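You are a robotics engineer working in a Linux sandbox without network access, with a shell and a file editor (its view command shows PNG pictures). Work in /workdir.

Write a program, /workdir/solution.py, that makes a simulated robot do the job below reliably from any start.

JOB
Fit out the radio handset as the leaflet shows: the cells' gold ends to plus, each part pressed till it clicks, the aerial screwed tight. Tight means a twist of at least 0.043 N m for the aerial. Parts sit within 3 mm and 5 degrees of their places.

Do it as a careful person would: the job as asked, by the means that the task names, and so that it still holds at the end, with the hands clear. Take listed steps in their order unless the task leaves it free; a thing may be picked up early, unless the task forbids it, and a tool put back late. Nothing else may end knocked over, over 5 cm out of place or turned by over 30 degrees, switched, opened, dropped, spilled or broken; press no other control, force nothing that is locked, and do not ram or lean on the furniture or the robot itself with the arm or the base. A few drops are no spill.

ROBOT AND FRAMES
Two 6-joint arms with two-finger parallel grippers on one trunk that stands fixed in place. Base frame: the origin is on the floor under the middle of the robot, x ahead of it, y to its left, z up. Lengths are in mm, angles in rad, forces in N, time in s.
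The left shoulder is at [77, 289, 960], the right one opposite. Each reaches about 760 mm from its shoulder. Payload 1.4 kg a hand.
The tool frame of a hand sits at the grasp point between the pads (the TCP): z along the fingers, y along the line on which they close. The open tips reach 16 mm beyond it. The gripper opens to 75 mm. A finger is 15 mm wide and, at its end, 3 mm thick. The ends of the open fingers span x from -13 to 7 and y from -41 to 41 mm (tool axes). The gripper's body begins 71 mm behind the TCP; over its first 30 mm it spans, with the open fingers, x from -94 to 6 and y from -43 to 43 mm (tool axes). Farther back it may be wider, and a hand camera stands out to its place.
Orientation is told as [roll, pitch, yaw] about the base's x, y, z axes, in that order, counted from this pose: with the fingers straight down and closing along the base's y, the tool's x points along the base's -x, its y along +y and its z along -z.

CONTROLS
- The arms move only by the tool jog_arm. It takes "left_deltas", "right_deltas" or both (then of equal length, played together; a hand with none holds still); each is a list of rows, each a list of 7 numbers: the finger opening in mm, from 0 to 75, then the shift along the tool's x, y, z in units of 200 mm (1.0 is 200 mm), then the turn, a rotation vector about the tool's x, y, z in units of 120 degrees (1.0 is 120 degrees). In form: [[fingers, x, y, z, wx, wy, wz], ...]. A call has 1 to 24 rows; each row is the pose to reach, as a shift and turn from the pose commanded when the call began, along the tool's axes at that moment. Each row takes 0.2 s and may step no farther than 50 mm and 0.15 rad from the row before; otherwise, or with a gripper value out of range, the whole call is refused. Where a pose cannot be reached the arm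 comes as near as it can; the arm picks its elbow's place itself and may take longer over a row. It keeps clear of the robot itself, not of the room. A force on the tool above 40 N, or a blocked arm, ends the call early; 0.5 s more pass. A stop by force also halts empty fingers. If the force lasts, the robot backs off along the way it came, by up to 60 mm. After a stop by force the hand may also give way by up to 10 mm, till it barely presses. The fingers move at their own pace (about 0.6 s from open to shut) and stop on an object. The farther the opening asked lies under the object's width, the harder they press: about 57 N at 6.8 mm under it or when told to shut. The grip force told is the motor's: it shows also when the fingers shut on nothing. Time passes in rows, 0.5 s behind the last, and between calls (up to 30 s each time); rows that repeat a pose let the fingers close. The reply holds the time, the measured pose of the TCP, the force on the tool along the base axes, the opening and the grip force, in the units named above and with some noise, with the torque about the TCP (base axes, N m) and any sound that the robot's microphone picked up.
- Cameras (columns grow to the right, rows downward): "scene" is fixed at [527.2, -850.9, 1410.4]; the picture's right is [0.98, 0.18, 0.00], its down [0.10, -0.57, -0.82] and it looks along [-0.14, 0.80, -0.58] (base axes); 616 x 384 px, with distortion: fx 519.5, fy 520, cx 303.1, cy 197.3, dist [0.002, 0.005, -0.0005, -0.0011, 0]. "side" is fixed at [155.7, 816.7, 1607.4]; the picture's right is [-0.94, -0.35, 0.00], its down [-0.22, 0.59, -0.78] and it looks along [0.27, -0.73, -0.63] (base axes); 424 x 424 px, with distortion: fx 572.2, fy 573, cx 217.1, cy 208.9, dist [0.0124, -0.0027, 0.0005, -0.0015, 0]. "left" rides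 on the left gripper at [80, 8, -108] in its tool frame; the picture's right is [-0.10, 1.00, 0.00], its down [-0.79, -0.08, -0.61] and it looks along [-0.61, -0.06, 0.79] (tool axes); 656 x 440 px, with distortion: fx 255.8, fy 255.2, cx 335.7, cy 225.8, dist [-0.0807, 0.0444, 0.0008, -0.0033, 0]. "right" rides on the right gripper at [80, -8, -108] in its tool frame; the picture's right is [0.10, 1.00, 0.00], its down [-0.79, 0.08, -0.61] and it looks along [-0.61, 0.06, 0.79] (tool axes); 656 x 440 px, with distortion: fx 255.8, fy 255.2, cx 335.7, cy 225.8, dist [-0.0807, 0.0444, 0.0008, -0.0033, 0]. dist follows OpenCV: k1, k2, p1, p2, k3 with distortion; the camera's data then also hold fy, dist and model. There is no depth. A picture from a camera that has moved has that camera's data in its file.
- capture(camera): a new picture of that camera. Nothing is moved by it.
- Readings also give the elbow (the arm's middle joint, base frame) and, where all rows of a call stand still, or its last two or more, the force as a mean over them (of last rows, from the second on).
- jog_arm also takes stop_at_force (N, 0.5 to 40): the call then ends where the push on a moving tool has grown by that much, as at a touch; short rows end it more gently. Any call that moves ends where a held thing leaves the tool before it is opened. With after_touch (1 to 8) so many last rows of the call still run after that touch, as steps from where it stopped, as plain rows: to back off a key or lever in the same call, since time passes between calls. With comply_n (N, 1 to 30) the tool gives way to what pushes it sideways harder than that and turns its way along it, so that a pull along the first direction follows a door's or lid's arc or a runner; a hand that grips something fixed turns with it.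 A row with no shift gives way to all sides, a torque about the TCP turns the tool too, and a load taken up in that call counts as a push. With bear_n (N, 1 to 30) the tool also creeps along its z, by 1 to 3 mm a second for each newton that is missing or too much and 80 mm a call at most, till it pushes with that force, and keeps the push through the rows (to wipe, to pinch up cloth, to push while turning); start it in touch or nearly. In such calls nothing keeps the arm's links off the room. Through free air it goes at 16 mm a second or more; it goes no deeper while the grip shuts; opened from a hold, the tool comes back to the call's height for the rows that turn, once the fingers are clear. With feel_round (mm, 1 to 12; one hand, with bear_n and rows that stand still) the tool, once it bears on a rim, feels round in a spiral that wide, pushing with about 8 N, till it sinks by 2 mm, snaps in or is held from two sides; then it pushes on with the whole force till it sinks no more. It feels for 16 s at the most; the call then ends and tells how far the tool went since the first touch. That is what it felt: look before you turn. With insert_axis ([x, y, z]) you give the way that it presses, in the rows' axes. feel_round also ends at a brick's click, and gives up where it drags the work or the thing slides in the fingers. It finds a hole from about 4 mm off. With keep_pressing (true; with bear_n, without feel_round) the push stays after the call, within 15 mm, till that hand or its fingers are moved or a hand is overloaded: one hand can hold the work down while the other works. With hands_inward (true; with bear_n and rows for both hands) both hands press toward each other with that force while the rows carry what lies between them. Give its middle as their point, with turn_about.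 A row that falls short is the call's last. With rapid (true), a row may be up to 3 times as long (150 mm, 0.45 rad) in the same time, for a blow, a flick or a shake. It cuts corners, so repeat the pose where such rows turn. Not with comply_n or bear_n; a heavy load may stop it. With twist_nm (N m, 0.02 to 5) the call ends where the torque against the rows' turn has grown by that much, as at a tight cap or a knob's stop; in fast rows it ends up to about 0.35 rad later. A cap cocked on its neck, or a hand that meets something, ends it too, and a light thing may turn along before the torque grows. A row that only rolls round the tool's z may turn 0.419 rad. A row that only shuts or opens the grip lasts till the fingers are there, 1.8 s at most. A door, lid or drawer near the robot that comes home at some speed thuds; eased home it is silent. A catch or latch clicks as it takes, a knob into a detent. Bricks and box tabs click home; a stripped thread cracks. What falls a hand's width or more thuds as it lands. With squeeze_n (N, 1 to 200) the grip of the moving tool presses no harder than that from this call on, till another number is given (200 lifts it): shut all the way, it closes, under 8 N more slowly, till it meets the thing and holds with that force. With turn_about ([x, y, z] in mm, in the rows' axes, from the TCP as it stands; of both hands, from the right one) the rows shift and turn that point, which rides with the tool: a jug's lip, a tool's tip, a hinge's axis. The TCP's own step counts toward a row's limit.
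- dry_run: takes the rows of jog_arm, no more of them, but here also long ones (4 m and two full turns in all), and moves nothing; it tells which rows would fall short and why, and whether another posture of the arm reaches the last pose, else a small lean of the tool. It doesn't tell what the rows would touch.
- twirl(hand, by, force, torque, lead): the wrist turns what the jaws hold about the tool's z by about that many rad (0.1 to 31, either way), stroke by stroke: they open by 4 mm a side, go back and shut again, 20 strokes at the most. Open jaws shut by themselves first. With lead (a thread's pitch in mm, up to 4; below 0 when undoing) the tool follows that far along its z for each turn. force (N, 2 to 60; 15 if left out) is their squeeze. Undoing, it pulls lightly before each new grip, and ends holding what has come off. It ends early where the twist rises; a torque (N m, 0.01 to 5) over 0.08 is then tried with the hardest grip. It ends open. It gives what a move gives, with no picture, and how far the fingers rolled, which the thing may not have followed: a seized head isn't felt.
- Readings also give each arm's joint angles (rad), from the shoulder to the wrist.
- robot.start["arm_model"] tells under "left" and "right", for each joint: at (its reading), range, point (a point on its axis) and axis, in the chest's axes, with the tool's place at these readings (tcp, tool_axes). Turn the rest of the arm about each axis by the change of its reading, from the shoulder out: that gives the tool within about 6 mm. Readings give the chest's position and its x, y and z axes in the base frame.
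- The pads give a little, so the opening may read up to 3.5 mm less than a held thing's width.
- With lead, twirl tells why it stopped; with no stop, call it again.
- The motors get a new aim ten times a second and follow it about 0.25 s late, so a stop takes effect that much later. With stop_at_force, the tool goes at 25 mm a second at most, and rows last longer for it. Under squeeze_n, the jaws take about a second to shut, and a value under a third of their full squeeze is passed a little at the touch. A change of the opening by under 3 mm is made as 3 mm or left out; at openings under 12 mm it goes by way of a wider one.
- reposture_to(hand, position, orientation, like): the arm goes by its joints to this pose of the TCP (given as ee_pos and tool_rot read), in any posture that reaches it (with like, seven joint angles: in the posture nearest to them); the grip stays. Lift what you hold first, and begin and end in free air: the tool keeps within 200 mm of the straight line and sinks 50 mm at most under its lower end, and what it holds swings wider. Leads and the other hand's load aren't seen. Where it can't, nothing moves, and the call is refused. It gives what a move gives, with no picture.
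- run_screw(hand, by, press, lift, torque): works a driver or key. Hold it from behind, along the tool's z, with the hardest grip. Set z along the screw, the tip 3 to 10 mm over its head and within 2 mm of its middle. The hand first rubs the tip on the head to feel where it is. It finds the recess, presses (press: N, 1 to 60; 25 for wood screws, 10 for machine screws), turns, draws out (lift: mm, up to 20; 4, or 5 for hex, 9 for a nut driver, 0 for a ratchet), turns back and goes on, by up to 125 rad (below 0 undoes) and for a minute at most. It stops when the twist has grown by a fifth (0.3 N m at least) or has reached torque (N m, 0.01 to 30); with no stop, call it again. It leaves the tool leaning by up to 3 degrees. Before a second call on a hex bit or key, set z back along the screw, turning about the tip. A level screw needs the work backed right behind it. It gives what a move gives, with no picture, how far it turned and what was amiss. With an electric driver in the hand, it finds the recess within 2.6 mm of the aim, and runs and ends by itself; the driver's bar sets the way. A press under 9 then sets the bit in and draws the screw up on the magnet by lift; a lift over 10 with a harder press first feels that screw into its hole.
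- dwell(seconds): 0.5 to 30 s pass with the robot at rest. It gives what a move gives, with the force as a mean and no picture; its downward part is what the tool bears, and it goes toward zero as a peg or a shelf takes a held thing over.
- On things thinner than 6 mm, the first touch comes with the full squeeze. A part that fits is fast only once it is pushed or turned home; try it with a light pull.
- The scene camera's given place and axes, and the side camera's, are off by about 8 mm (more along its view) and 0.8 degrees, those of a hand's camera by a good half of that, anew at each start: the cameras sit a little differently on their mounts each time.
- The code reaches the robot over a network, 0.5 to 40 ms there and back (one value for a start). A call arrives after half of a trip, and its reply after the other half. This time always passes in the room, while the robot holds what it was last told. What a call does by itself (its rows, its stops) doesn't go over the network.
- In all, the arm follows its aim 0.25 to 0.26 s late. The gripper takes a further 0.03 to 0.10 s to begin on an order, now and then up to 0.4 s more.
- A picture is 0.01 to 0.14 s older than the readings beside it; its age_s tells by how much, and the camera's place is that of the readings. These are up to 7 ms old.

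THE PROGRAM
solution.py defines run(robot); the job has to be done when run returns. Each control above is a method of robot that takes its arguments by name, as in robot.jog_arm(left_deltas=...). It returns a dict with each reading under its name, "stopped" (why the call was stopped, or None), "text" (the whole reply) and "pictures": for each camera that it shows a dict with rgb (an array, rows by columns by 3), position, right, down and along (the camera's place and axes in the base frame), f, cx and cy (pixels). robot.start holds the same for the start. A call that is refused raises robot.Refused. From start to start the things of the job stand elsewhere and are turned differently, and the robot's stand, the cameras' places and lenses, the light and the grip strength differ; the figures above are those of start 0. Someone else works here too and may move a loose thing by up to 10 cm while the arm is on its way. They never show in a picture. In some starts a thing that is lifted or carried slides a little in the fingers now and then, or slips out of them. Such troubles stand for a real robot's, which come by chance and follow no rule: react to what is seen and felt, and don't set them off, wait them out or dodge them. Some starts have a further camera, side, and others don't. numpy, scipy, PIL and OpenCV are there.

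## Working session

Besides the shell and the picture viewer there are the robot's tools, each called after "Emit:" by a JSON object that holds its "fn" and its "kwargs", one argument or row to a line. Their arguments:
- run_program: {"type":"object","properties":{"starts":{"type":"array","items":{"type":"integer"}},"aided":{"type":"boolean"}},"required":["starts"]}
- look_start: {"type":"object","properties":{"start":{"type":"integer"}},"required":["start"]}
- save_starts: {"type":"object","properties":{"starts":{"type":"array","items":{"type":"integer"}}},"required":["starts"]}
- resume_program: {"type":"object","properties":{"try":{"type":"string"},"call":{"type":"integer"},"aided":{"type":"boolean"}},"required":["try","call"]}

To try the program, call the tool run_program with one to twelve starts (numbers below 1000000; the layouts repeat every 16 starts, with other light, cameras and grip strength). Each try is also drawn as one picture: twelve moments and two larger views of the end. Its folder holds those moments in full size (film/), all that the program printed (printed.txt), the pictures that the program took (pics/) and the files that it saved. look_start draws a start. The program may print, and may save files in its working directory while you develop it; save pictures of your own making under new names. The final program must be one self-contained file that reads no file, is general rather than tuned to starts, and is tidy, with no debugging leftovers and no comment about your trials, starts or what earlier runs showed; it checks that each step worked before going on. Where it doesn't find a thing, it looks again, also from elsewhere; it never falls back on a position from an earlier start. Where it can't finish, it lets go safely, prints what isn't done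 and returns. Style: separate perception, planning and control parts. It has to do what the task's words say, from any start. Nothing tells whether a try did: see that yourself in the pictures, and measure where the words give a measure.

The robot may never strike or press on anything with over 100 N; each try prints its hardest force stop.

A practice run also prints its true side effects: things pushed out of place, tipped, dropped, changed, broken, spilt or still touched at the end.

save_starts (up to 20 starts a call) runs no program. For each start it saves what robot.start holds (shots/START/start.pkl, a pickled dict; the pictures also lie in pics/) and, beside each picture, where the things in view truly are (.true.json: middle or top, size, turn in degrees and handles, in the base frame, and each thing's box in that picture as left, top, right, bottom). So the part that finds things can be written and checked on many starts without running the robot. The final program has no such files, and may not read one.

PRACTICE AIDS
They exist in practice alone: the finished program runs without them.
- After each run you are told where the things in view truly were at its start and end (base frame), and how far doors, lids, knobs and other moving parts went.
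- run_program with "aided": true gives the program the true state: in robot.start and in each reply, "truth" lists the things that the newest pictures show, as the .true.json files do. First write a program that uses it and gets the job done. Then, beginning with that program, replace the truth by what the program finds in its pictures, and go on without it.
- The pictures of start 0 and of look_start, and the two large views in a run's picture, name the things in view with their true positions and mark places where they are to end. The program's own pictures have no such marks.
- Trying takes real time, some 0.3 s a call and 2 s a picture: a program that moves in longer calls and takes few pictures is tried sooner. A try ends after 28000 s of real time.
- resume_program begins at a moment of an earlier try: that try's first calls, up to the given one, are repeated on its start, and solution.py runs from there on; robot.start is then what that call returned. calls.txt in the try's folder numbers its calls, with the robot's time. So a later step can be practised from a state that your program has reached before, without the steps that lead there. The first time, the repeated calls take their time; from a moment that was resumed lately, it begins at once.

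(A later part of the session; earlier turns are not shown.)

```bash
cd /workdir && cat src/00_head.py src/10_geometry.py src/20_view.py
```

```text
"""Fits out the radio handset: two cells, cover, crystal, two stick knobs, aerial."""
import collections
import functools
import itertools

import cv2
import numpy as np
from scipy import linalg, ndimage
from scipy.spatial.transform import Rotation


# ======================================================================================
# Geometry and kinematics. Poses are 4 x 4 matrices in mm; most helpers take batches.
# ======================================================================================

X, Y, Z = np.eye(3)
FINGERS_DOWN = np.diag([-1.0, 1.0, -1.0])
SIDES = {"left": 1, "right": -1}
JOINT_LOW = np.array([-2.58, -1.535, 0.55, -1.535, 0.035, -2.059])
JOINT_HIGH = np.array([3.01, 2.059, 3.054, 1.535, 3.106, 2.059])
ARM_BASE = np.array([60.0, 300.0, 960.0])
SHOULDER, UPPER_ARM, FOREARM, WRIST, HAND = 20.0, 264.0, (245.0, 60.0), 74.0, (166.3, 44.0)


def unit(v):
    return v / np.maximum(np.linalg.norm(v, axis=-1, keepdims=True), 1e-12)


def pose(rotation=np.eye(3), position=(0.0, 0.0, 0.0)):
    rotation, position = np.asarray(rotation, float), np.asarray(position, float)
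    out = np.zeros(np.broadcast_shapes(rotation.shape[:-2], position.shape[:-1]) + (4, 4))
    out[..., :3, :3], out[..., :3, 3], out[..., 3, 3] = rotation, position, 1.0
    return out


def shift(x=0.0, y=0.0, z=0.0):
    return pose(position=np.stack(np.broadcast_arrays(x, y, z), -1))


def turn(axis, angle):
    """Pose that turns about an axis through the origin."""
    vector = np.asarray(axis, float) * np.asarray(angle, float)[..., None]
    matrix = Rotation.from_rotvec(vector.reshape(-1, 3)).as_matrix()
    return pose(matrix.reshape(vector.shape[:-1] + (3, 3)))


def twist(v):
    """Pose from three shifts and a rotation vector."""
    v = np.asarray(v, float)
    return pose(position=v[..., :3]) @ turn(v[..., 3:], 1.0)


def untwist(T):
    vector = Rotation.from_matrix(T[..., :3, :3].reshape(-1, 3, 3)).as_rotvec()
    return np.concatenate([T[..., :3, 3], vector.reshape(T.shape[:-2] + (3,))], -1)


def inverse(T):
    back = np.swapaxes(T[..., :3, :3], -1, -2)
    return pose(back, -(back @ T[..., :3, 3:])[..., 0])


def apply(T, points):
    """Points (... x 3) under one pose, or points (n x 3) under a batch of poses."""
    offset = T[:3, 3] if T.ndim == 2 else T[..., None, :3, 3]
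    return np.asarray(points, float) @ np.swapaxes(T[..., :3, :3], -1, -2) + offset


def blend(start, end, fractions):
    """Poses along the straight way from start to end."""
    fractions = np.asarray(fractions, float)
    turning = untwist(inverse(start) @ end)[3:]
    way = start @ turn(turning, fractions)
    way[..., :3, 3] = start[:3, 3] + fractions[..., None] * (end - start)[:3, 3]
    return way


def tilt_of(T):
    """Angle between a pose's z axis and the upright."""
    return np.arccos(np.clip(T[..., 2, 2], -1.0, 1.0))


def heading_of(T):
    return np.arctan2(T[..., 1, 0], T[..., 0, 0])


def link_poses(side, q):
    """Frames of the six joints and of the tool."""
    sign, q = SIDES[side], np.moveaxis(np.asarray(q, float), -1, 0)
    steps = (pose(position=ARM_BASE * (1, sign, 1)) @ turn(-sign * Z, q[0]),
             shift(x=SHOULDER) @ turn(Y, q[1]),
             shift(z=UPPER_ARM) @ turn(Y, q[2] - np.pi / 2),
             shift(FOREARM[0], 0.0, FOREARM[1]) @ turn(Y, q[3]),
             shift(x=WRIST) @ turn(sign * Z, q[4] - np.pi / 2),
             turn(-sign * X, q[5]),
             shift(HAND[0], 0.0, -HAND[1]) @ turn(Y, np.pi / 2))
    return list(itertools.accumulate(steps, np.matmul))


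def forward(side, q):
    return link_poses(side, q)[-1]


def jacobian(side, q):
    """Shift and turn of the tool (base axes) for each joint."""
    sign, frames = SIDES[side], link_poses(side, q)
    axes = np.stack([f[..., :3, :3] @ a for f, a in zip(frames, (-sign * Z, Y, Y, Y, sign * Z, -sign * X))], -2)
    levers = np.stack([frames[-1][..., :3, 3] - f[..., :3, 3] for f in frames[:6]], -2)
    return np.swapaxes(np.concatenate([np.cross(axes, levers), axes], -1), -1, -2)


def backward(side, T):
    """Elbow-up joint angles for tool poses; NaN where they are out of reach."""
    sign, x, z = SIDES[side], T[..., :3, 0], T[..., :3, 2]
    wrist = T[..., :3, 3] - HAND[1] * x - HAND[0] * z - ARM_BASE * (1, sign, 1)
    azimuth = np.arctan2(wrist[..., 1], wrist[..., 0])
    out = unit(wrist * (1, 1, 0))
    across = np.cross(Z, out)
    pitch = np.arctan2(-z[..., 2], (z * out).sum(-1))
    along = np.cos(pitch)[..., None] * out - np.sin(pitch)[..., None] * Z
    knuckle = wrist - WRIST * along
    radius, height, forearm = (knuckle * out).sum(-1) - SHOULDER, knuckle[..., 2], np.hypot(*FOREARM)
    cosine = (radius ** 2 + height ** 2 - UPPER_ARM ** 2 - forearm ** 2) / (2 * UPPER_ARM * forearm)
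    bend = np.arccos(np.where(np.abs(cosine) <= 1, cosine, np.nan))
    lean = np.arctan2(radius, height) - np.arctan2(forearm * np.sin(bend), UPPER_ARM + forearm * np.cos(bend))
    elbow = bend + np.arctan2(FOREARM[1], FOREARM[0])
    under = np.cross(across, along)
    roll = np.arctan2((np.cross(under, x) * z).sum(-1), (under * x).sum(-1))
    swing = np.arcsin(np.clip((z * across).sum(-1), -1, 1))
    return np.stack([-sign * azimuth, lean, elbow, pitch - lean - elbow + np.pi / 2,
                     np.pi / 2 + sign * swing, -sign * roll], -1)


def joint_room(q):
    """Distance of the nearest joint from its limit; -1 where there is no posture."""
    return np.nan_to_num(np.minimum(q - JOINT_LOW, JOINT_HIGH - q).min(-1), nan=-1.0)


def robust_fit(residuals, start, steps, prior, rounds=4):
    """Gauss-Newton fit that discounts outliers.

    residuals maps a batch of parameter vectors to errors in standard deviations, prior is the
    information on the parameters' being zero. Returns the parameters, the information that the
    errors gave on them, and the last errors."""
    x, steps = np.array(start, float), np.asarray(steps, float)
    for _ in range(rounds):
        errors = residuals(x + np.vstack([np.zeros(len(x)), np.diag(steps)]))
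        slopes = (errors[1:] - errors[0]) / steps[:, None]
        scale = max(2.0, 2.0 * np.median(np.abs(errors[0])))
        weighted = slopes / (1 + (errors[0] / scale) ** 2)
        information = weighted @ slopes.T
        x -= np.linalg.solve(information + prior, weighted @ errors[0] + prior @ x)
    return x, information, residuals(x[None])[0]


def spread(*sigmas):
    """Information matrix of independent parameters with these standard deviations."""
    return np.diag(1.0 / np.square(np.hstack(sigmas)))


# ======================================================================================
# Perception: pictures
# ======================================================================================

# hue and its tolerance in degrees, range of saturation, range of brightness
COLOURS = {
    "red": (0, 13, 0.38, 1.0, 0.15, 9.0),
    "blue": (221, 16, 0.30, 1.0, 0.15, 9.0),
    "orange": (22, 6.5, 0.45, 1.0, 0.35, 9.0),
    "wood": (31, 6, 0.28, 0.60, 0.45, 9.0),
    "gold": (46, 10, 0.38, 1.0, 0.30, 9.0),
    "green": (138, 42, 0.11, 1.0, 0.12, 0.75),
    "black": (0, 180, 0.0, 0.25, 0.0, 0.47),
    "dark": (0, 180, 0.0, 1.0, 0.0, 0.50),
    "pale": (0, 180, 0.0, 0.16, 0.55, 9.0),
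}


def white_of(picture):
    """The colour that bright, pale surfaces have in a picture."""
    sample = cv2.blur(np.asarray(picture["rgb"], np.float32), (5, 5))[::4, ::4].reshape(-1, 3)
    level = sample.mean(-1)
    pale = (np.ptp(sample, axis=-1) < 0.35 * level) & (sample.max(-1) < 250)
    if pale.sum() > 100:
        sample, level = sample[pale], level[pale]
    return np.maximum(np.median(sample[level >= 0.6 * np.percentile(level, 97)], 0), 1.0)


class View:
    """A white-balanced picture, its lens, and the pose of the camera that took it."""

    def __init__(self, picture, white=None):
        self.focal = np.array([picture["f"], picture.get("fy", picture["f"])])
        self.centre = np.array([picture["cx"], picture["cy"]])
        self.dist = np.array(picture.get("dist", np.zeros(5)), float)
        axes = np.array([picture["right"], picture["down"], picture["along"]], float).T
        self.pose = pose(Rotation.from_matrix(axes).as_matrix(), picture["position"])
        self.rgb = np.float32(picture["rgb"] / (white_of(picture) if white is None else white))
        self.grey = self.rgb.mean(-1)
        self.hidden = np.zeros(self.grey.shape, np.uint8)
        self._masks = {}

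    def pixels(self, points):
        """Pixels of points given in the camera's frame."""
        k1, k2, p1, p2, k3 = self.dist
        x, y = np.moveaxis(np.clip(points[..., :2] / np.maximum(points[..., 2:], 1e-3), -3, 3), -1, 0)
        r2 = x * x + y * y
        gain = 1 + r2 * (k1 + r2 * (k2 + r2 * k3))
        return self.centre + self.focal * np.stack([x * gain + 2 * p1 * x * y + p2 * (r2 + 2 * x * x),
                                                    y * gain + 2 * p2 * x * y + p1 * (r2 + 2 * y * y)], -1)

    def project(self, points):
        return self.pixels(apply(inverse(self.pose), points))

    def rays(self, pixels):
        """Directions, in the camera's frame, in which these pixels look."""
        pixels = np.asarray(pixels, float)
        lens = np.array([[self.focal[0], 0, self.centre[0]], [0, self.focal[1], self.centre[1]], [0, 0, 1]])
        flat = cv2.undistortPointsIter(pixels.reshape(-1, 1, 2), lens, self.dist, None, None, (3, 30, 1e-8))
        return np.concatenate([flat.reshape(pixels.shape), np.ones(pixels.shape[:-1] + (1,))], -1)

    def on_level(self, pixels, height):
        """Points at this height that the pixels show."""
        rays = self.rays(pixels) @ self.pose[:3, :3].T
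        return self.pose[:3, 3] + rays * (height - self.pose[2, 3]) / np.minimum(rays[..., 2:], -1e-3)

    def inside(self, pixels, margin=2):
        size = np.array(self.grey.shape[::-1])
        return ((pixels >= margin) & (pixels <= size - 1 - margin)).all(-1)

    @staticmethod
    def sample(image, pixels):
        """Values of an image at a two-dimensional array of pixels."""
        return cv2.remap(image, pixels.astype(np.float32), None, cv2.INTER_LINEAR, borderMode=cv2.BORDER_REPLICATE)

    def hsv(self):
        return np.moveaxis(cv2.cvtColor(cv2.GaussianBlur(self.rgb, (0, 0), 0.8), cv2.COLOR_RGB2HSV), -1, 0)

    def mask(self, colour):
        """255 where the picture has this colour, else 0."""
        if colour not in self._masks:
            hue, width, dull, vivid, dark, bright = COLOURS[colour]
            h, s, v = self.hsv
            match = (np.abs((h - hue + 180) % 360 - 180) <= width) & (s >= dull) & (s <= vivid)
            match &= (v >= dark) & (v <= bright)
            self._masks[colour] = np.uint8(255) * match
        return self._masks[colour]


def peak_offset(before, top, after):
    """Where a parabola through three neighbouring values has its top."""
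    return 0.5 * (before - after) / np.minimum(before - 2 * top + after, -1e-9)
```

```bash
cd /workdir && cat src/21_handset.py src/23_outline.py src/24_hand.py
```

```text
# ======================================================================================
# Perception: the handset. Its frame lies on the table under its middle, with x toward the
# blue stick and y toward the aerial.
# ======================================================================================

FACE = 30.0
RINGS = {"red": np.array([-60.0, -8.0, FACE]), "blue": np.array([60.0, -8.0, FACE])}
RING_RADIUS = 18.92
RING_TINT = {"red": np.float32([1.0, -0.5, -0.5]), "blue": np.float32([-0.8, -0.2, 1.0])}
# text, middle, width and height of the lettering on the face
WORDS = (("CRYSTAL", -40.08, 28.47, 30.2, 5.3), ("AERIAL", -0.18, 25.48, 27.4, 5.5),
         ("TWIN", 33.10, 40.14, 21.0, 6.0), ("STICK", 58.66, 40.21, 24.4, 6.1),
         ("DRIVE", -60.29, -35.81, 22.6, 5.7), ("TURN", 59.48, -35.81, 20.8, 5.4))
PRINT_STEP = 0.4


def face_grid(x, y, columns, rows):
    """Points of the face in a patch of so many steps to each side of (x, y)."""
    u, v = np.meshgrid(np.arange(-columns, columns + 1), np.arange(rows, -rows - 1, -1))
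    return np.stack([x + PRINT_STEP * u, y + PRINT_STEP * v, np.full(u.shape, FACE)], -1)


@functools.cache
def lettering(text, width, height):
    """How dark lettering of this size looks, with a small border round it."""
    sheet = np.zeros((200, 160 * len(text)), np.uint8)
    cv2.putText(sheet, text, (20, 150), cv2.FONT_HERSHEY_DUPLEX, 4, 255, 14, cv2.LINE_AA)
    left, top, wide, high = cv2.boundingRect(sheet)
    scale = np.array([wide / width, -high / height])
    sheet = cv2.GaussianBlur(sheet.astype(np.float32), (0, 0), 0.3 * scale[0], sigmaY=-0.3 * scale[1])
    grid = face_grid(0, 0, int((width / 2 + 1.5) / PRINT_STEP), int((height / 2 + 1.5) / PRINT_STEP))
    return -View.sample(sheet, grid[..., :2] * scale + (left + wide / 2 - 0.5, top + high / 2 - 0.5))


def find_words(view, to_camera, reach):
    """Places on the face and pixels of the words that show within reach mm of where they should."""
    places, pixels, margin = [], [], int(reach / PRINT_STEP) + 2
    for text, x, y, width, height in WORDS:
        pattern = lettering(text, width, height)
        grid = view.pixels(apply(to_camera, face_grid(x, y, pattern.shape[1] // 2 + margin,
                                                      pattern.shape[0] // 2 + margin)))
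        zoom = [np.linalg.norm(np.diff(grid, axis=a), axis=-1).mean() for a in (1, 0)]
        if min(zoom) < 0.16 or not view.inside(grid[margin:-margin, margin:-margin], 0).all():
            continue
        pattern = cv2.GaussianBlur(pattern, (0, 0), 0.9 / zoom[0], sigmaY=0.9 / zoom[1])
        score = cv2.matchTemplate(view.sample(view.grey, grid), pattern, cv2.TM_CCOEFF_NORMED)
        _, best, _, (column, row) = cv2.minMaxLoc(score)
        if best > 0.7 and 0 < column < 2 * margin and 0 < row < 2 * margin:
            du = column + peak_offset(*score[row, column - 1:column + 2]) - margin
            dv = row + peak_offset(*score[row - 1:row + 2, column]) - margin
            places.append((x, y, FACE))
            pixels.append(view.pixels(apply(to_camera, (x + du * PRINT_STEP, y - dv * PRINT_STEP, FACE))))
    return np.reshape(places, (-1, 3)), np.reshape(pixels, (-1, 2))


def find_ring_edges(view, to_camera, reach):
    """Places, pixels and outward directions in the picture of points on the coloured rings' rims."""
    angles = np.linspace(0, 2 * np.pi, 32, endpoint=False)
    spokes = np.stack([np.cos(angles), np.sin(angles), 0 * angles], -1)
    radii = RING_RADIUS + np.arange(-reach - 2.4, reach + 2.5, 0.2)
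    rows, found = np.arange(len(angles)), []
    for colour, middle in RINGS.items():
        grid = view.pixels(apply(to_camera, middle + spokes[:, None] * radii[:, None]))
        rgb = ndimage.gaussian_filter1d(view.sample(view.rgb, grid), 2.5, axis=1)
        tint, grey = rgb @ RING_TINT[colour], rgb.min(-1)
        fall = -np.gradient(tint, axis=1)
        at = 12 + fall[:, 12:-12].argmax(1)
        inner, outer = tint[rows, at - 10], tint[rows, at + 10]
        good = ((inner - outer > 0.12) & (outer < 0.5 * inner) & (grey[rows, at + 10] > 1.2 * grey[rows, at - 10])
                & (at > 12) & (at < len(radii) - 13) & view.inside(grid).all(1))
        radius = radii[at] + 0.2 * np.clip(peak_offset(*(fall[rows, at + k] for k in (-1, 0, 1))), -1, 1)
        places = middle + RING_RADIUS * spokes
        along = view.pixels(apply(to_camera, places + np.cross(Z, spokes))) - view.pixels(apply(to_camera, places))
        found.append(np.hstack([places, view.pixels(apply(to_camera, middle + radius[:, None] * spokes)),
                                unit(along[:, ::-1] * (1, -1))])[good])
    return np.split(np.vstack(found), (3, 5), axis=1)


def track_handset(view, camera, doubt):
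    """Refines a camera's pose in the handset's frame, which may be off by doubt mm.

    Returns the pose and the information on its twist, or None if too little of the face shows."""
    prior, x = spread([2 * doubt] * 3, [doubt / 100] * 3), np.zeros(6)
    for reach in (doubt, max(doubt / 2, 2.5), 2.0, 1.5):
        to_camera = inverse(camera @ twist(x))
        words, word_pixels = find_words(view, to_camera, reach)
        rim, rim_pixels, outward = find_ring_edges(view, to_camera, reach)
        if 6 * len(words) + len(rim) < 20:
            return None

        def residuals(xs):
            shown = view.pixels(apply(inverse(camera @ twist(xs)), np.vstack([words, rim])))
            return np.hstack([(shown[:, :len(words)] - word_pixels).reshape(len(xs), -1) / 0.25,
                              ((shown[:, len(words):] - rim_pixels) * outward).sum(-1) / 0.5])

        x, information, errors = robust_fit(residuals, x, [0.01] * 3 + [1e-4] * 3, prior)
    words_met = (np.abs(errors[:2 * len(words)]).reshape(-1, 2).max(1) < 3).sum()
    rim_met = (np.abs(errors[2 * len(words):]) < 2).sum()
    if words_met < 1 or 6 * words_met + rim_met < max(26, 0.6 * (6 * len(words) + len(rim))):
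        return None
    return camera @ twist(x), information


def ring_blobs(view, colour):
    """Middle pixels and long radii of the blobs of a colour that surround something dark."""
    mask = view.mask(colour)
    blobs = []
    for contour in cv2.findContours(mask, cv2.RETR_EXTERNAL, cv2.CHAIN_APPROX_NONE)[0]:
        hull = cv2.convexHull(contour)
        if len(hull) >= 6 and cv2.contourArea(hull) > 80:
            filled = cv2.fillConvexPoly(np.zeros_like(mask), hull, 1) > 0
            if 0.2 < mask[filled].mean() / 255 < 0.85:
                middle, axes, _ = cv2.fitEllipse(hull)
                blobs.append((middle, max(axes) / 2))
    return blobs


def find_handset(view):
    """Searches the whole picture; returns what track_handset does, for a handset that lies flat."""
    for (red, red_size), (blue, blue_size) in itertools.product(ring_blobs(view, "red"), ring_blobs(view, "blue")):
        rays = view.rays([red, blue]) @ view.pose[:3, :3].T
        if unit(rays)[:, 2].max() > -0.25:
            continue
        rays /= -rays[:, 2:]
        span = rays[1] - rays[0]
        rays *= np.linalg.norm(RINGS["blue"] - RINGS["red"]) / max(np.linalg.norm(span), 1e-6)
        radii = np.array([red_size, blue_size]) * (rays @ view.pose[:3, 2]) / view.focal[0]
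        if (np.abs(np.log(radii / RING_RADIUS)) > 0.45).any():
            continue
        handset = (pose(position=view.pose[:3, 3] + rays[0]) @ turn(Z, np.arctan2(span[1], span[0]))
                   @ pose(position=-RINGS["red"]))
        found = track_handset(view, inverse(handset) @ view.pose, 7.0)
        if found and tilt_of(view.pose @ inverse(found[0])) < 0.2:
            return found
    return None


# ======================================================================================
# Perception: outlines of the parts
# ======================================================================================

def lathe(*rings):
    """Points of a round solid about z, from the heights and radii of its rings."""
    angles = np.linspace(0, 2 * np.pi, 28, endpoint=False)
    return np.vstack([np.stack([r * np.cos(angles), r * np.sin(angles), np.full(len(angles), z)], -1)
                      for z, r in rings])


def block(*spans):
    """Corners of a box from its span along each axis."""
    return np.array(list(itertools.product(*spans)), float)


def outline(view, T, pieces):
    """Points on the visible outline of convex pieces at pose T.

    Yields for each piece its colour, the points in the part's frame, their pixels, and the
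    outward directions in the picture."""
    shown = [view.project(apply(T, points)) for _, points in pieces]
    corners = [cv2.convexHull(p.astype(np.float32), returnPoints=False)[:, 0] for p in shown]
    hulls = [p[c].astype(np.float32) for p, c in zip(shown, corners)]
    for index, (colour, points) in enumerate(pieces):
        ring = np.append(corners[index], corners[index][0])
        sides = np.diff(shown[index][ring], axis=0)
        run = np.append(0, np.cumsum(np.linalg.norm(sides, axis=1)))
        count = int(np.clip(run[-1] / 3, 12, 70))
        at = (np.arange(count) + 0.5) * run[-1] / count
        places = np.stack([np.interp(at, run, points[ring, k]) for k in range(3)], -1)
        outward = unit(sides[np.clip(np.searchsorted(run, at) - 1, 0, len(sides) - 1)][:, ::-1] * (1, -1))
        pixels = view.project(apply(T, places))
        keep = view.inside(pixels, 4)
        for hull in hulls[:index] + hulls[index + 1:]:
            keep &= [cv2.pointPolygonTest(hull, tuple(p), True) < -1 for p in (pixels + 1.5 * outward).tolist()]
        keep &= view.sample(view.hidden, pixels[None])[0] == 0
        if keep.any():
            yield colour, places[keep], pixels[keep], outward[keep]


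def edge_offsets(view, colour, pixels, outward, reach):
    """How far out from each pixel a patch of this colour ends; NaN where it does not nearby."""
    steps = np.arange(-reach - 2, reach + 2.1, 0.5)
    inside = view.sample(view.mask(colour), pixels[:, None] + outward[:, None] * steps[:, None]) > 127
    ends = inside[:, :-5] & inside[:, 2:-3] & ~inside[:, 3:-2] & ~inside[:, 5:]
    middles = steps[2:-3] + 0.25
    offsets, found = middles[np.where(ends, np.abs(middles), np.inf).argmin(1)], ends.any(1)
    window = np.linspace(-2.5, 2.5, 11)
    for _ in range(3):
        rgb = view.sample(view.rgb, pixels[:, None] + outward[:, None] * (offsets[:, None] + window)[..., None])
        beyond = rgb[:, -2:].mean(1, keepdims=True)
        contrast = rgb[:, :2].mean(1, keepdims=True) - beyond
        strength = np.maximum((contrast ** 2).sum(-1), 1e-6)
        share = np.clip(((rgb - beyond) * contrast).sum(-1) / strength, 0, 1)
        offsets = offsets + 5.5 * (share.mean(1) - 0.5)
    return np.where(found & (strength[:, 0] > 0.03), offsets, np.nan)


def fit_outline(views, pieces, guess, prior, reach, slack=0.01):
    """Moves a part from a guessed pose till its outline meets the edges in the views.

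    prior is the information on a twist in the axes of the views' frame, about the part's origin;
    reach is how many mm the guess may be off, slack by how many the views may disagree. Returns
    the pose, the share of the outline that met an edge less the share that lies within a larger
    patch, and the information gained."""
    anchor = pose(position=guess[:3, 3])
    zooms = [view.focal[0] / np.linalg.norm(view.pose[:3, 3] - guess[:3, 3]) for view in views]
    prior = linalg.block_diag(prior, spread(slack * np.repeat(zooms, 2)))

    def moved(xs):
        return anchor @ twist(xs[..., :6]) @ inverse(anchor) @ guess

    x = np.zeros(len(prior))
    for millimetres in (reach, reach / 2, 1.5, 1.0):
        edges, sought, spilt = [], 0, 0
        for index, (view, zoom) in enumerate(zip(views, zooms)):
            own = slice(6 + 2 * index, 8 + 2 * index)
            for colour, places, pixels, outward in outline(view, moved(x), pieces):
                pixels = pixels + x[own]
                offsets = edge_offsets(view, colour, pixels, outward, np.ceil(max(2.0, millimetres * zoom)))
                good = ~np.isnan(offsets)
                edges.append((view, own, places[good], (pixels + offsets[:, None] * outward)[good], outward[good]))
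                sought += len(good)
                spilt += (view.sample(view.mask(colour), (pixels + 3 * outward)[None])[0][~good] > 127).sum()
        if sum(len(edge[2]) for edge in edges) < 8:
            return guess, 0.0, np.zeros((6, 6))

        def residuals(xs):
            poses = moved(xs)
            return np.hstack([((view.project(apply(poses, places)) + xs[:, None, own] - pixels) * outward).sum(-1)
                              for view, own, places, pixels, outward in edges]) / 0.5

        steps = [0.01] * 3 + [1e-4] * 3 + [0.01] * (len(x) - 6)
        x, information, errors = robust_fit(residuals, x, steps, prior, rounds=3)
    match = ((np.abs(errors) < 2.5).sum() - spilt) / sought
    return moved(x), match, information[:6, :6]


# ======================================================================================
# Perception: the hand's own shape, in the tool's frame
# ======================================================================================

TIP = 15.3
# sections of a finger: z, x of its back and of its front, thickness
FINGER = np.array([[TIP, -4.9, 6.1, 2.9], [0.0, -18.5, 6.5, 5.0], [-13.0, -29.0, 7.0, 7.4], [-20.0, -35.0, 7.0, 9.8],
                   [-38.0, -55.0, 7.0, 17.0], [-55.0, -88.0, 7.0, 24.0], [-71.0, -90.0, 7.0, 24.5]])
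PALM = block((-94, 8), (-47, 47), (-101, -60))


def hand_mask(view, mount, opening, margin=2):
    """255 where the hand fills the picture of its own camera."""
    mask = np.zeros(view.grey.shape, np.uint8)
    sections = [block((back, front), (opening / 2, opening / 2 + thick), (z,)) for z, back, front, thick in FINGER]
    solids = [np.vstack(pair) * (1, sign, 1) for pair in itertools.pairwise(sections) for sign in (1, -1)]
    for solid in solids + [PALM]:
        corners = view.pixels(apply(inverse(mount), solid))
        cv2.fillConvexPoly(mask, cv2.convexHull(np.int32(np.round(corners))), 255)
    mask[int(corners[:, 1].min()) + 60:] = 255
    return cv2.dilate(mask, np.ones((2 * margin + 1,) * 2, np.uint8))
```

```bash
cd /workdir && cat src/25_calibration.py src/26_parts.py
```

```text
# ======================================================================================
# Perception: where the hands truly are
# ======================================================================================

BACKLASH = np.array([3.4, 1.0, 0.3, 0.8, 1.8, 1.1]) / 1000
WRIST_SAG = 0.009
# the end of the finger on the tool's +y side, with y counted from its pad
FINGER_END = np.array([[6.1, 0.1, 15.3], [6.1, 2.9, 15.3], [-4.9, 0.1, 15.3], [-18.5, 0.1, 0.0],
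                       [7.0, 0.1, -13.0], [7.0, 7.2, -13.0]])


class ArmModel:
    """Turns an arm's motor angles into the true poses of its tool and camera."""

    # how large the errors of the joints' zeros, of the camera's mount and of the arm's base tend to be
    DOUBTS = ([0.025, 0.012, 0.012, 0.05, 0.05, 0.06] + [4, 4, 4, 0.007, 0.007, 0.007]
              + [2, 2, 2, 0.012, 0.012, 1e-5])

    def __init__(self, side, told_mount, errors=np.zeros(18)):
        foot = pose(position=ARM_BASE * (1, SIDES[side], 1))
        self.side, self.told_mount, self.zeros = side, told_mount, errors[..., :6]
        self.mount = told_mount @ twist(errors[..., 6:12])
        self.base = foot @ twist(errors[..., 12:]) @ inverse(foot)

    @staticmethod
    def bending(q, drive):
        """How far the links lie from their motors, which last drove them in these directions."""
        sag = WRIST_SAG * np.sin(q[..., 1:4].sum(-1, keepdims=True)) * np.eye(6)[3]
        return sag - BACKLASH * drive

    def joints(self, motors, drive):
        return motors + self.zeros + self.bending(motors, drive)

    def motors(self, joints, drive=0.0):
        return joints - self.zeros - self.bending(joints, drive)

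    def tool(self, joints):
        return self.base @ forward(self.side, joints)

    def camera(self, motors, drive):
        return self.tool(self.joints(motors, drive)) @ self.mount

    def solve(self, tool):
        return backward(self.side, inverse(self.base) @ tool)

    def room(self, joints):
        return joint_room(self.motors(joints))


# a posture, and the camera's pose toward the handset with the information on it
Sighting = collections.namedtuple("Sighting", "side motors drive camera information")
# a posture, and the direction in which its camera saw the middle of one of the parts
Bearing = collections.namedtuple("Bearing", "side motors drive ray part")


def weigher(information, sigmas):
    """Matrix that scales an error to standard deviations, given further independent noise."""
    return np.linalg.cholesky(np.linalg.inv(np.linalg.inv(information + 1e-6 * np.eye(6))
                                            + np.diag(np.square(sigmas)))).T


def measure_mount(view, mount, opening):
    """The camera's pose in the tool frame by the finger ends in a view, and the information on it."""
    finger = FINGER_END + (0, opening / 2, 0)
    view.pose = np.eye(4)
    tool, met, information = fit_outline([view], [("black", finger), ("black", finger * (1, -1, 1))],
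                                         inverse(mount), spread([5] * 3, [0.01] * 3), 8)
    return (tool, information) if met > 0.4 else None


def calibrate(models, sightings, fingers, bearings=(), parts=()):
    """Fits the arms' errors to their views of the handset, of their own fingers and of loose parts.

    parts holds each part's rough place, with its height counted from the table. Returns the new
    models, the handset's pose and the median misfit in standard deviations."""
    def columns(records, side):
        return [np.array(column) for column in zip(*(r[1:] for r in records if r.side == side))]

    rough = np.array([models[s.side].camera(s.motors, s.drive) @ inverse(s.camera) for s in sightings])
    rough = pose(position=np.median(rough[:, :3, 3], 0)) @ turn(Z, np.angle(np.exp(1j * heading_of(rough)).sum()))
    sightings = [s._replace(information=weigher(s.information, [0.3] * 3 + [0.001] * 3)) for s in sightings]
    parts = np.reshape(parts, (-1, 3))

    def unpack(xs):
        handset = rough @ pose(position=xs[..., :3]) @ turn(Z, xs[..., 3])
        return handset, {side: ArmModel(side, models[side].told_mount, xs[..., 4 + 18 * k:22 + 18 * k])
                         for k, side in enumerate(SIDES)}

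    def residuals(xs):
        (handset, fitted), out = unpack(xs[:, None]), []
        places = parts + xs[:, 40:].reshape(len(xs), -1, 3) + handset[..., 2:3, 3] * Z
        for side, model in fitted.items():
            if seen := columns(sightings, side):
                misfit = untwist(inverse(handset @ seen[2]) @ model.camera(*seen[:2]))
                out.append(seen[3] @ misfit[..., None])
            if seen := columns(bearings, side):
                local = apply(inverse(model.camera(*seen[:2])), places[:, seen[3], None])[:, :, 0]
                out.append(np.cross(unit(local), seen[2]) / 0.004)
            if fingers.get(side):
                tool, information = fingers[side]
                misfit = untwist(pose(position=-tool[:3, 3]) @ inverse(pose(tool[:3, :3]) @ model.mount))
                out.append(misfit @ weigher(information, [0.15] * 3 + [0.003] * 3).T)
        return np.hstack([errors.reshape(len(xs), -1) for errors in out])

    sigmas = np.array([50, 50, 50, 0.2] + 2 * ArmModel.DOUBTS + [30, 30, 0.7] * len(parts))
    x, _, errors = robust_fit(residuals, 0 * sigmas, 1e-4 * sigmas, spread(sigmas), rounds=12)
    handset, fitted = unpack(x)
    return fitted, handset, np.median(np.abs(errors))


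def place_handset(view, camera, information, rough):
    """The pose of the flat-lying handset in the frame of a view, from the camera's pose toward it."""
    weights = weigher(information, [0.02] * 3 + [1e-4] * 3)

    def residuals(xs):
        return untwist(inverse(rough @ twist(xs) @ camera) @ view.pose) @ weights.T

    prior = spread([30, 30, 1.5, 0.006, 0.006, 0.2])
    first = untwist(inverse(rough) @ view.pose @ inverse(camera))
    return rough @ twist(robust_fit(residuals, first, [0.01] * 3 + [1e-4] * 3, prior, rounds=5)[0])


# ======================================================================================
# Perception: the loose parts. A part's frame lies at its middle, turned like the handset's
# when the part is in its seat.
# ======================================================================================

class Kind:
    """A sort of thing: its convex, coloured pieces and the ways it can rest on a level top."""

    def __init__(self, name, pieces, rests, axis=None):
        self.name, self.pieces, self.axis = name, pieces, axis
        self.points = np.vstack([points for _, points in pieces])
        self.half = np.abs(self.points).max(0)
        self.rests = [shift(z=-apply(T, self.points)[:, 2].min()) @ T for T in rests]

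    def foot(self, T):
        return apply(T, self.points)[..., 2].min(-1)


def lying(points):
    return points[:, [2, 0, 1]]


def knob(colour):
    return Kind(colour + " knob", [(colour, lathe((-10.1, 7.2), (9.0, 7.2))),
                                   (colour, lathe((4.9, 8.75), (9.3, 8.75), (10.1, 7.95)))],
                [np.eye(4), turn(X, np.pi), turn(X, np.pi / 2 - 0.1)], Z)


CELL = Kind("cell", [("green", lying(lathe((-24.5, 7), (8, 7)))), ("gold", lying(lathe((8, 7), (24.5, 7))))],
            [np.eye(4)], X)
COVER = Kind("cover", [("black", block((-32.4, 32.4), (-26.9, 26.9), (-11.25, 11.25)))], [np.eye(4)])
CRYSTAL = Kind("crystal", [("orange", block((-8, 8), (-4, 4), (-12, 12)))],
               [turn(X, np.pi / 2), np.eye(4), turn(Y, np.pi / 2)])
RED_KNOB, BLUE_KNOB = knob("red"), knob("blue")
AERIAL = Kind("aerial", [("dark", lathe((-50, 7.25), (-23.8, 7.25), (-20.5, 3.5))),
                         ("dark", lathe((44.3, 3.3), (49, 3.3), (50, 2.3)))],
              [np.eye(4), turn(X, np.pi / 2 + 0.055)], Z)
HOLDER = Kind("holder", [("wood", block((-38, 38), (-75, 75), (-4, 4)))], [np.eye(4)])


def showing(view, colour, points):
    """For each point 1 where the view shows this colour, 0 where another, NaN where nothing."""
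    pixels = view.project(points).reshape(-1, 2)
    inside = view.inside(pixels)
    columns, rows = np.int32(np.where(inside[:, None], pixels + 0.5, 0)).T
    seen = inside & (view.hidden[rows, columns] == 0)
    return np.where(seen, view.mask(colour)[rows, columns] / 255, np.nan).reshape(points.shape[:-1])


def mean_seen(values, axis):
    """Mean of the values that are not NaN, taken lower where they are few."""
    return np.nansum(values, axis) / (np.isfinite(values).sum(axis) + 0.3)


def blob_spots(views, kind, table):
    """Places where the views agree on a patch as coloured and as large as the kind's first piece."""
    colour, points = kind.pieces[0]
    sizes = np.sort(np.ptp(points, axis=0))
    least, most = 0.3 * sizes[0] * sizes[1], 2.6 * sizes[1] * sizes[2]
    heights, tracks = table + np.arange(2.0, 70.0, 3.0), []
    for view in views:
        _, _, stats, middles = cv2.connectedComponentsWithStats(view.mask(colour) & ~view.hidden)
        areas, middles = stats[1:, 4][stats[1:, 4] > 15], middles[1:][stats[1:, 4] > 15]
        if len(areas):
            track = np.stack([view.on_level(middles, height) for height in heights], 1)
            local = apply(inverse(view.pose), track[:, 3])
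            areas = areas * local[:, 2] ** 3 / np.linalg.norm(local, axis=1) / view.focal.prod()
            tracks += list(track[(areas > least) & (areas < most) & (np.linalg.norm(local, axis=1) < 700)])
    if not tracks:
        return []
    tracks = np.array(tracks)
    agreed = mean_seen(np.array([showing(view, colour, tracks) for view in views]), 0)
    weights = (agreed >= agreed.max(1, keepdims=True) - 0.03) * np.exp(-(heights - table) / 30)
    places = (tracks * weights[..., None]).sum(1) / weights.sum(1, keepdims=True)
    places, spots = places[agreed.max(1) > 0.55], []
    while len(places):
        near = np.linalg.norm(places[:, None] - places, axis=-1) < 6 + 0.25 * sizes[2]
        group = near[near.sum(1).argmax()]
        spots.append(np.median(places[group], 0))
        places = places[~group]
    return spots


def clear_views(views, kind, T, count=8):
    """The nearest views in which most of a thing at pose T would show."""
    points = apply(T, kind.points)
    views = [view for view in views if np.isfinite(showing(view, kind.pieces[0][0], points)).mean() > 0.6]
    return sorted(views, key=lambda view: np.linalg.norm(view.pose[:3, 3] - T[:3, 3]))[:count]


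def filling(views, kind, poses):
    """How well the kind's colours fill its shape at each of these poses."""
    shares = []
    for colour, points in kind.pieces:
        points = points[::max(1, len(points) // 12)]
        inner = np.vstack([points.mean(0) + share * (points - points.mean(0)) for share in (0.4, 0.8)])
        shares.append(mean_seen(np.array([showing(view, colour, apply(poses, inner)) for view in views]), (0, 2)))
    return 0.5 * (np.mean(shares, 0) + np.min(shares, 0))


def settled(kind, T, levels):
    """The nearest pose in which the thing rests on one of these levels, if there is one nearby."""
    for rest, level in itertools.product(kind.rests, levels):
        up, wanted = T[2, :3], rest[2, :3]
        if kind.axis is None:
            wanted = np.abs(wanted) * np.where(up < 0, -1, 1)
        else:
            along = wanted @ kind.axis
            wanted = along * kind.axis + np.sqrt(max(1 - along ** 2, 0)) * unit(up - (up @ kind.axis) * kind.axis)
        if up @ wanted > np.cos(0.13) and T[2, 3] - level - rest[2, 3] < 4:
            level_pose = T @ turn(np.cross(wanted, up), 1.0)
            level_pose[2, 3] = level + rest[2, 3]
            return level_pose
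    return None


def refine_part(views, kind, guess, levels):
    """Fits a part that lies about at the guessed pose. Returns its pose and how well it matched."""
    views, reach = clear_views(views, kind, guess), max(6.0, 0.25 * kind.half[:2].max())
    if not views:
        return guess, 0.0
    T, met, _ = fit_outline(views, kind.pieces, guess, spread([reach, reach, 2.0], [0.05, 0.05, 0.3]), reach, 1.0)
    level_pose = settled(kind, T, levels)
    if level_pose is not None:
        T, met, _ = fit_outline(views, kind.pieces, level_pose, spread([3, 3, 0.3], [0.003, 0.003, 0.1]), 3.0, 1.0)
    return T, met * min(1.0, filling(views, kind, T[None])[0] / 0.75)


def guesses(views, kind, spot, rest, table):
    """The likeliest poses of a thing that rests in a given way with its first piece near a spot."""
    upright = kind.axis is not None and abs(rest[2, :3] @ kind.axis) > 0.9
    turns = turn(Z, np.linspace(0, 2 * np.pi, 1 if upright else 36, endpoint=False))
    turned = pose(position=spot) @ turns @ pose(rest[:3, :3]) @ pose(position=-kind.pieces[0][1].mean(0))
    height = kind.foot(turned[0]) - table
    for lift in [-height] * int(abs(height) < 12) + [0.0] * int(height > 3):
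        poses = pose(position=block((-3, 0, 3), (-3, 0, 3), (lift,)))[:, None] @ turned
        fills = filling(views, kind, poses.reshape(-1, 4, 4)).reshape(poses.shape[:2])
        best = fills.max(0).argmax()
        for k in [best, (best + 9) % 36] if kind.axis is None else [best]:
            if fills[:, k].max() > max(0.45, fills.max() - 0.15):
                yield poses[fills[:, k].argmax(), k]


def find_parts(views, kind, levels, least=0.45):
    """Poses of all things of a kind in the views, the best match first; levels start with the table's."""
    found = []
    for spot in blob_spots(views, kind, levels[0]):
        near = clear_views(views, kind, pose(position=spot))
        for index, rest in enumerate(kind.rests if near else ()):
            fits = [refine_part(views, kind, guess, levels) for guess in guesses(near, kind, spot, rest, levels[0])]
            found += [(T, met - 0.04 * (index > 0)) for T, met in fits]
    kept = []
    for T, met in sorted(found, key=lambda fit: -fit[1]):
        if met > least and all(np.linalg.norm((T - other)[:3, 3]) > 13 for other, _ in kept):
            kept.append((T, met))
    return kept


def bearing_of(view, kind, T):
    """The direction in which a view shows the middle of a part that lies about at pose T, or None."""
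    if not clear_views([view], kind, T):
        return None
    T, match, _ = fit_outline([view], kind.pieces, T, spread([4, 4, 2], [0.003, 0.003, 0.02]), 8.0)
    return unit(apply(inverse(view.pose), T[:3, 3])) if match > 0.6 else None
```

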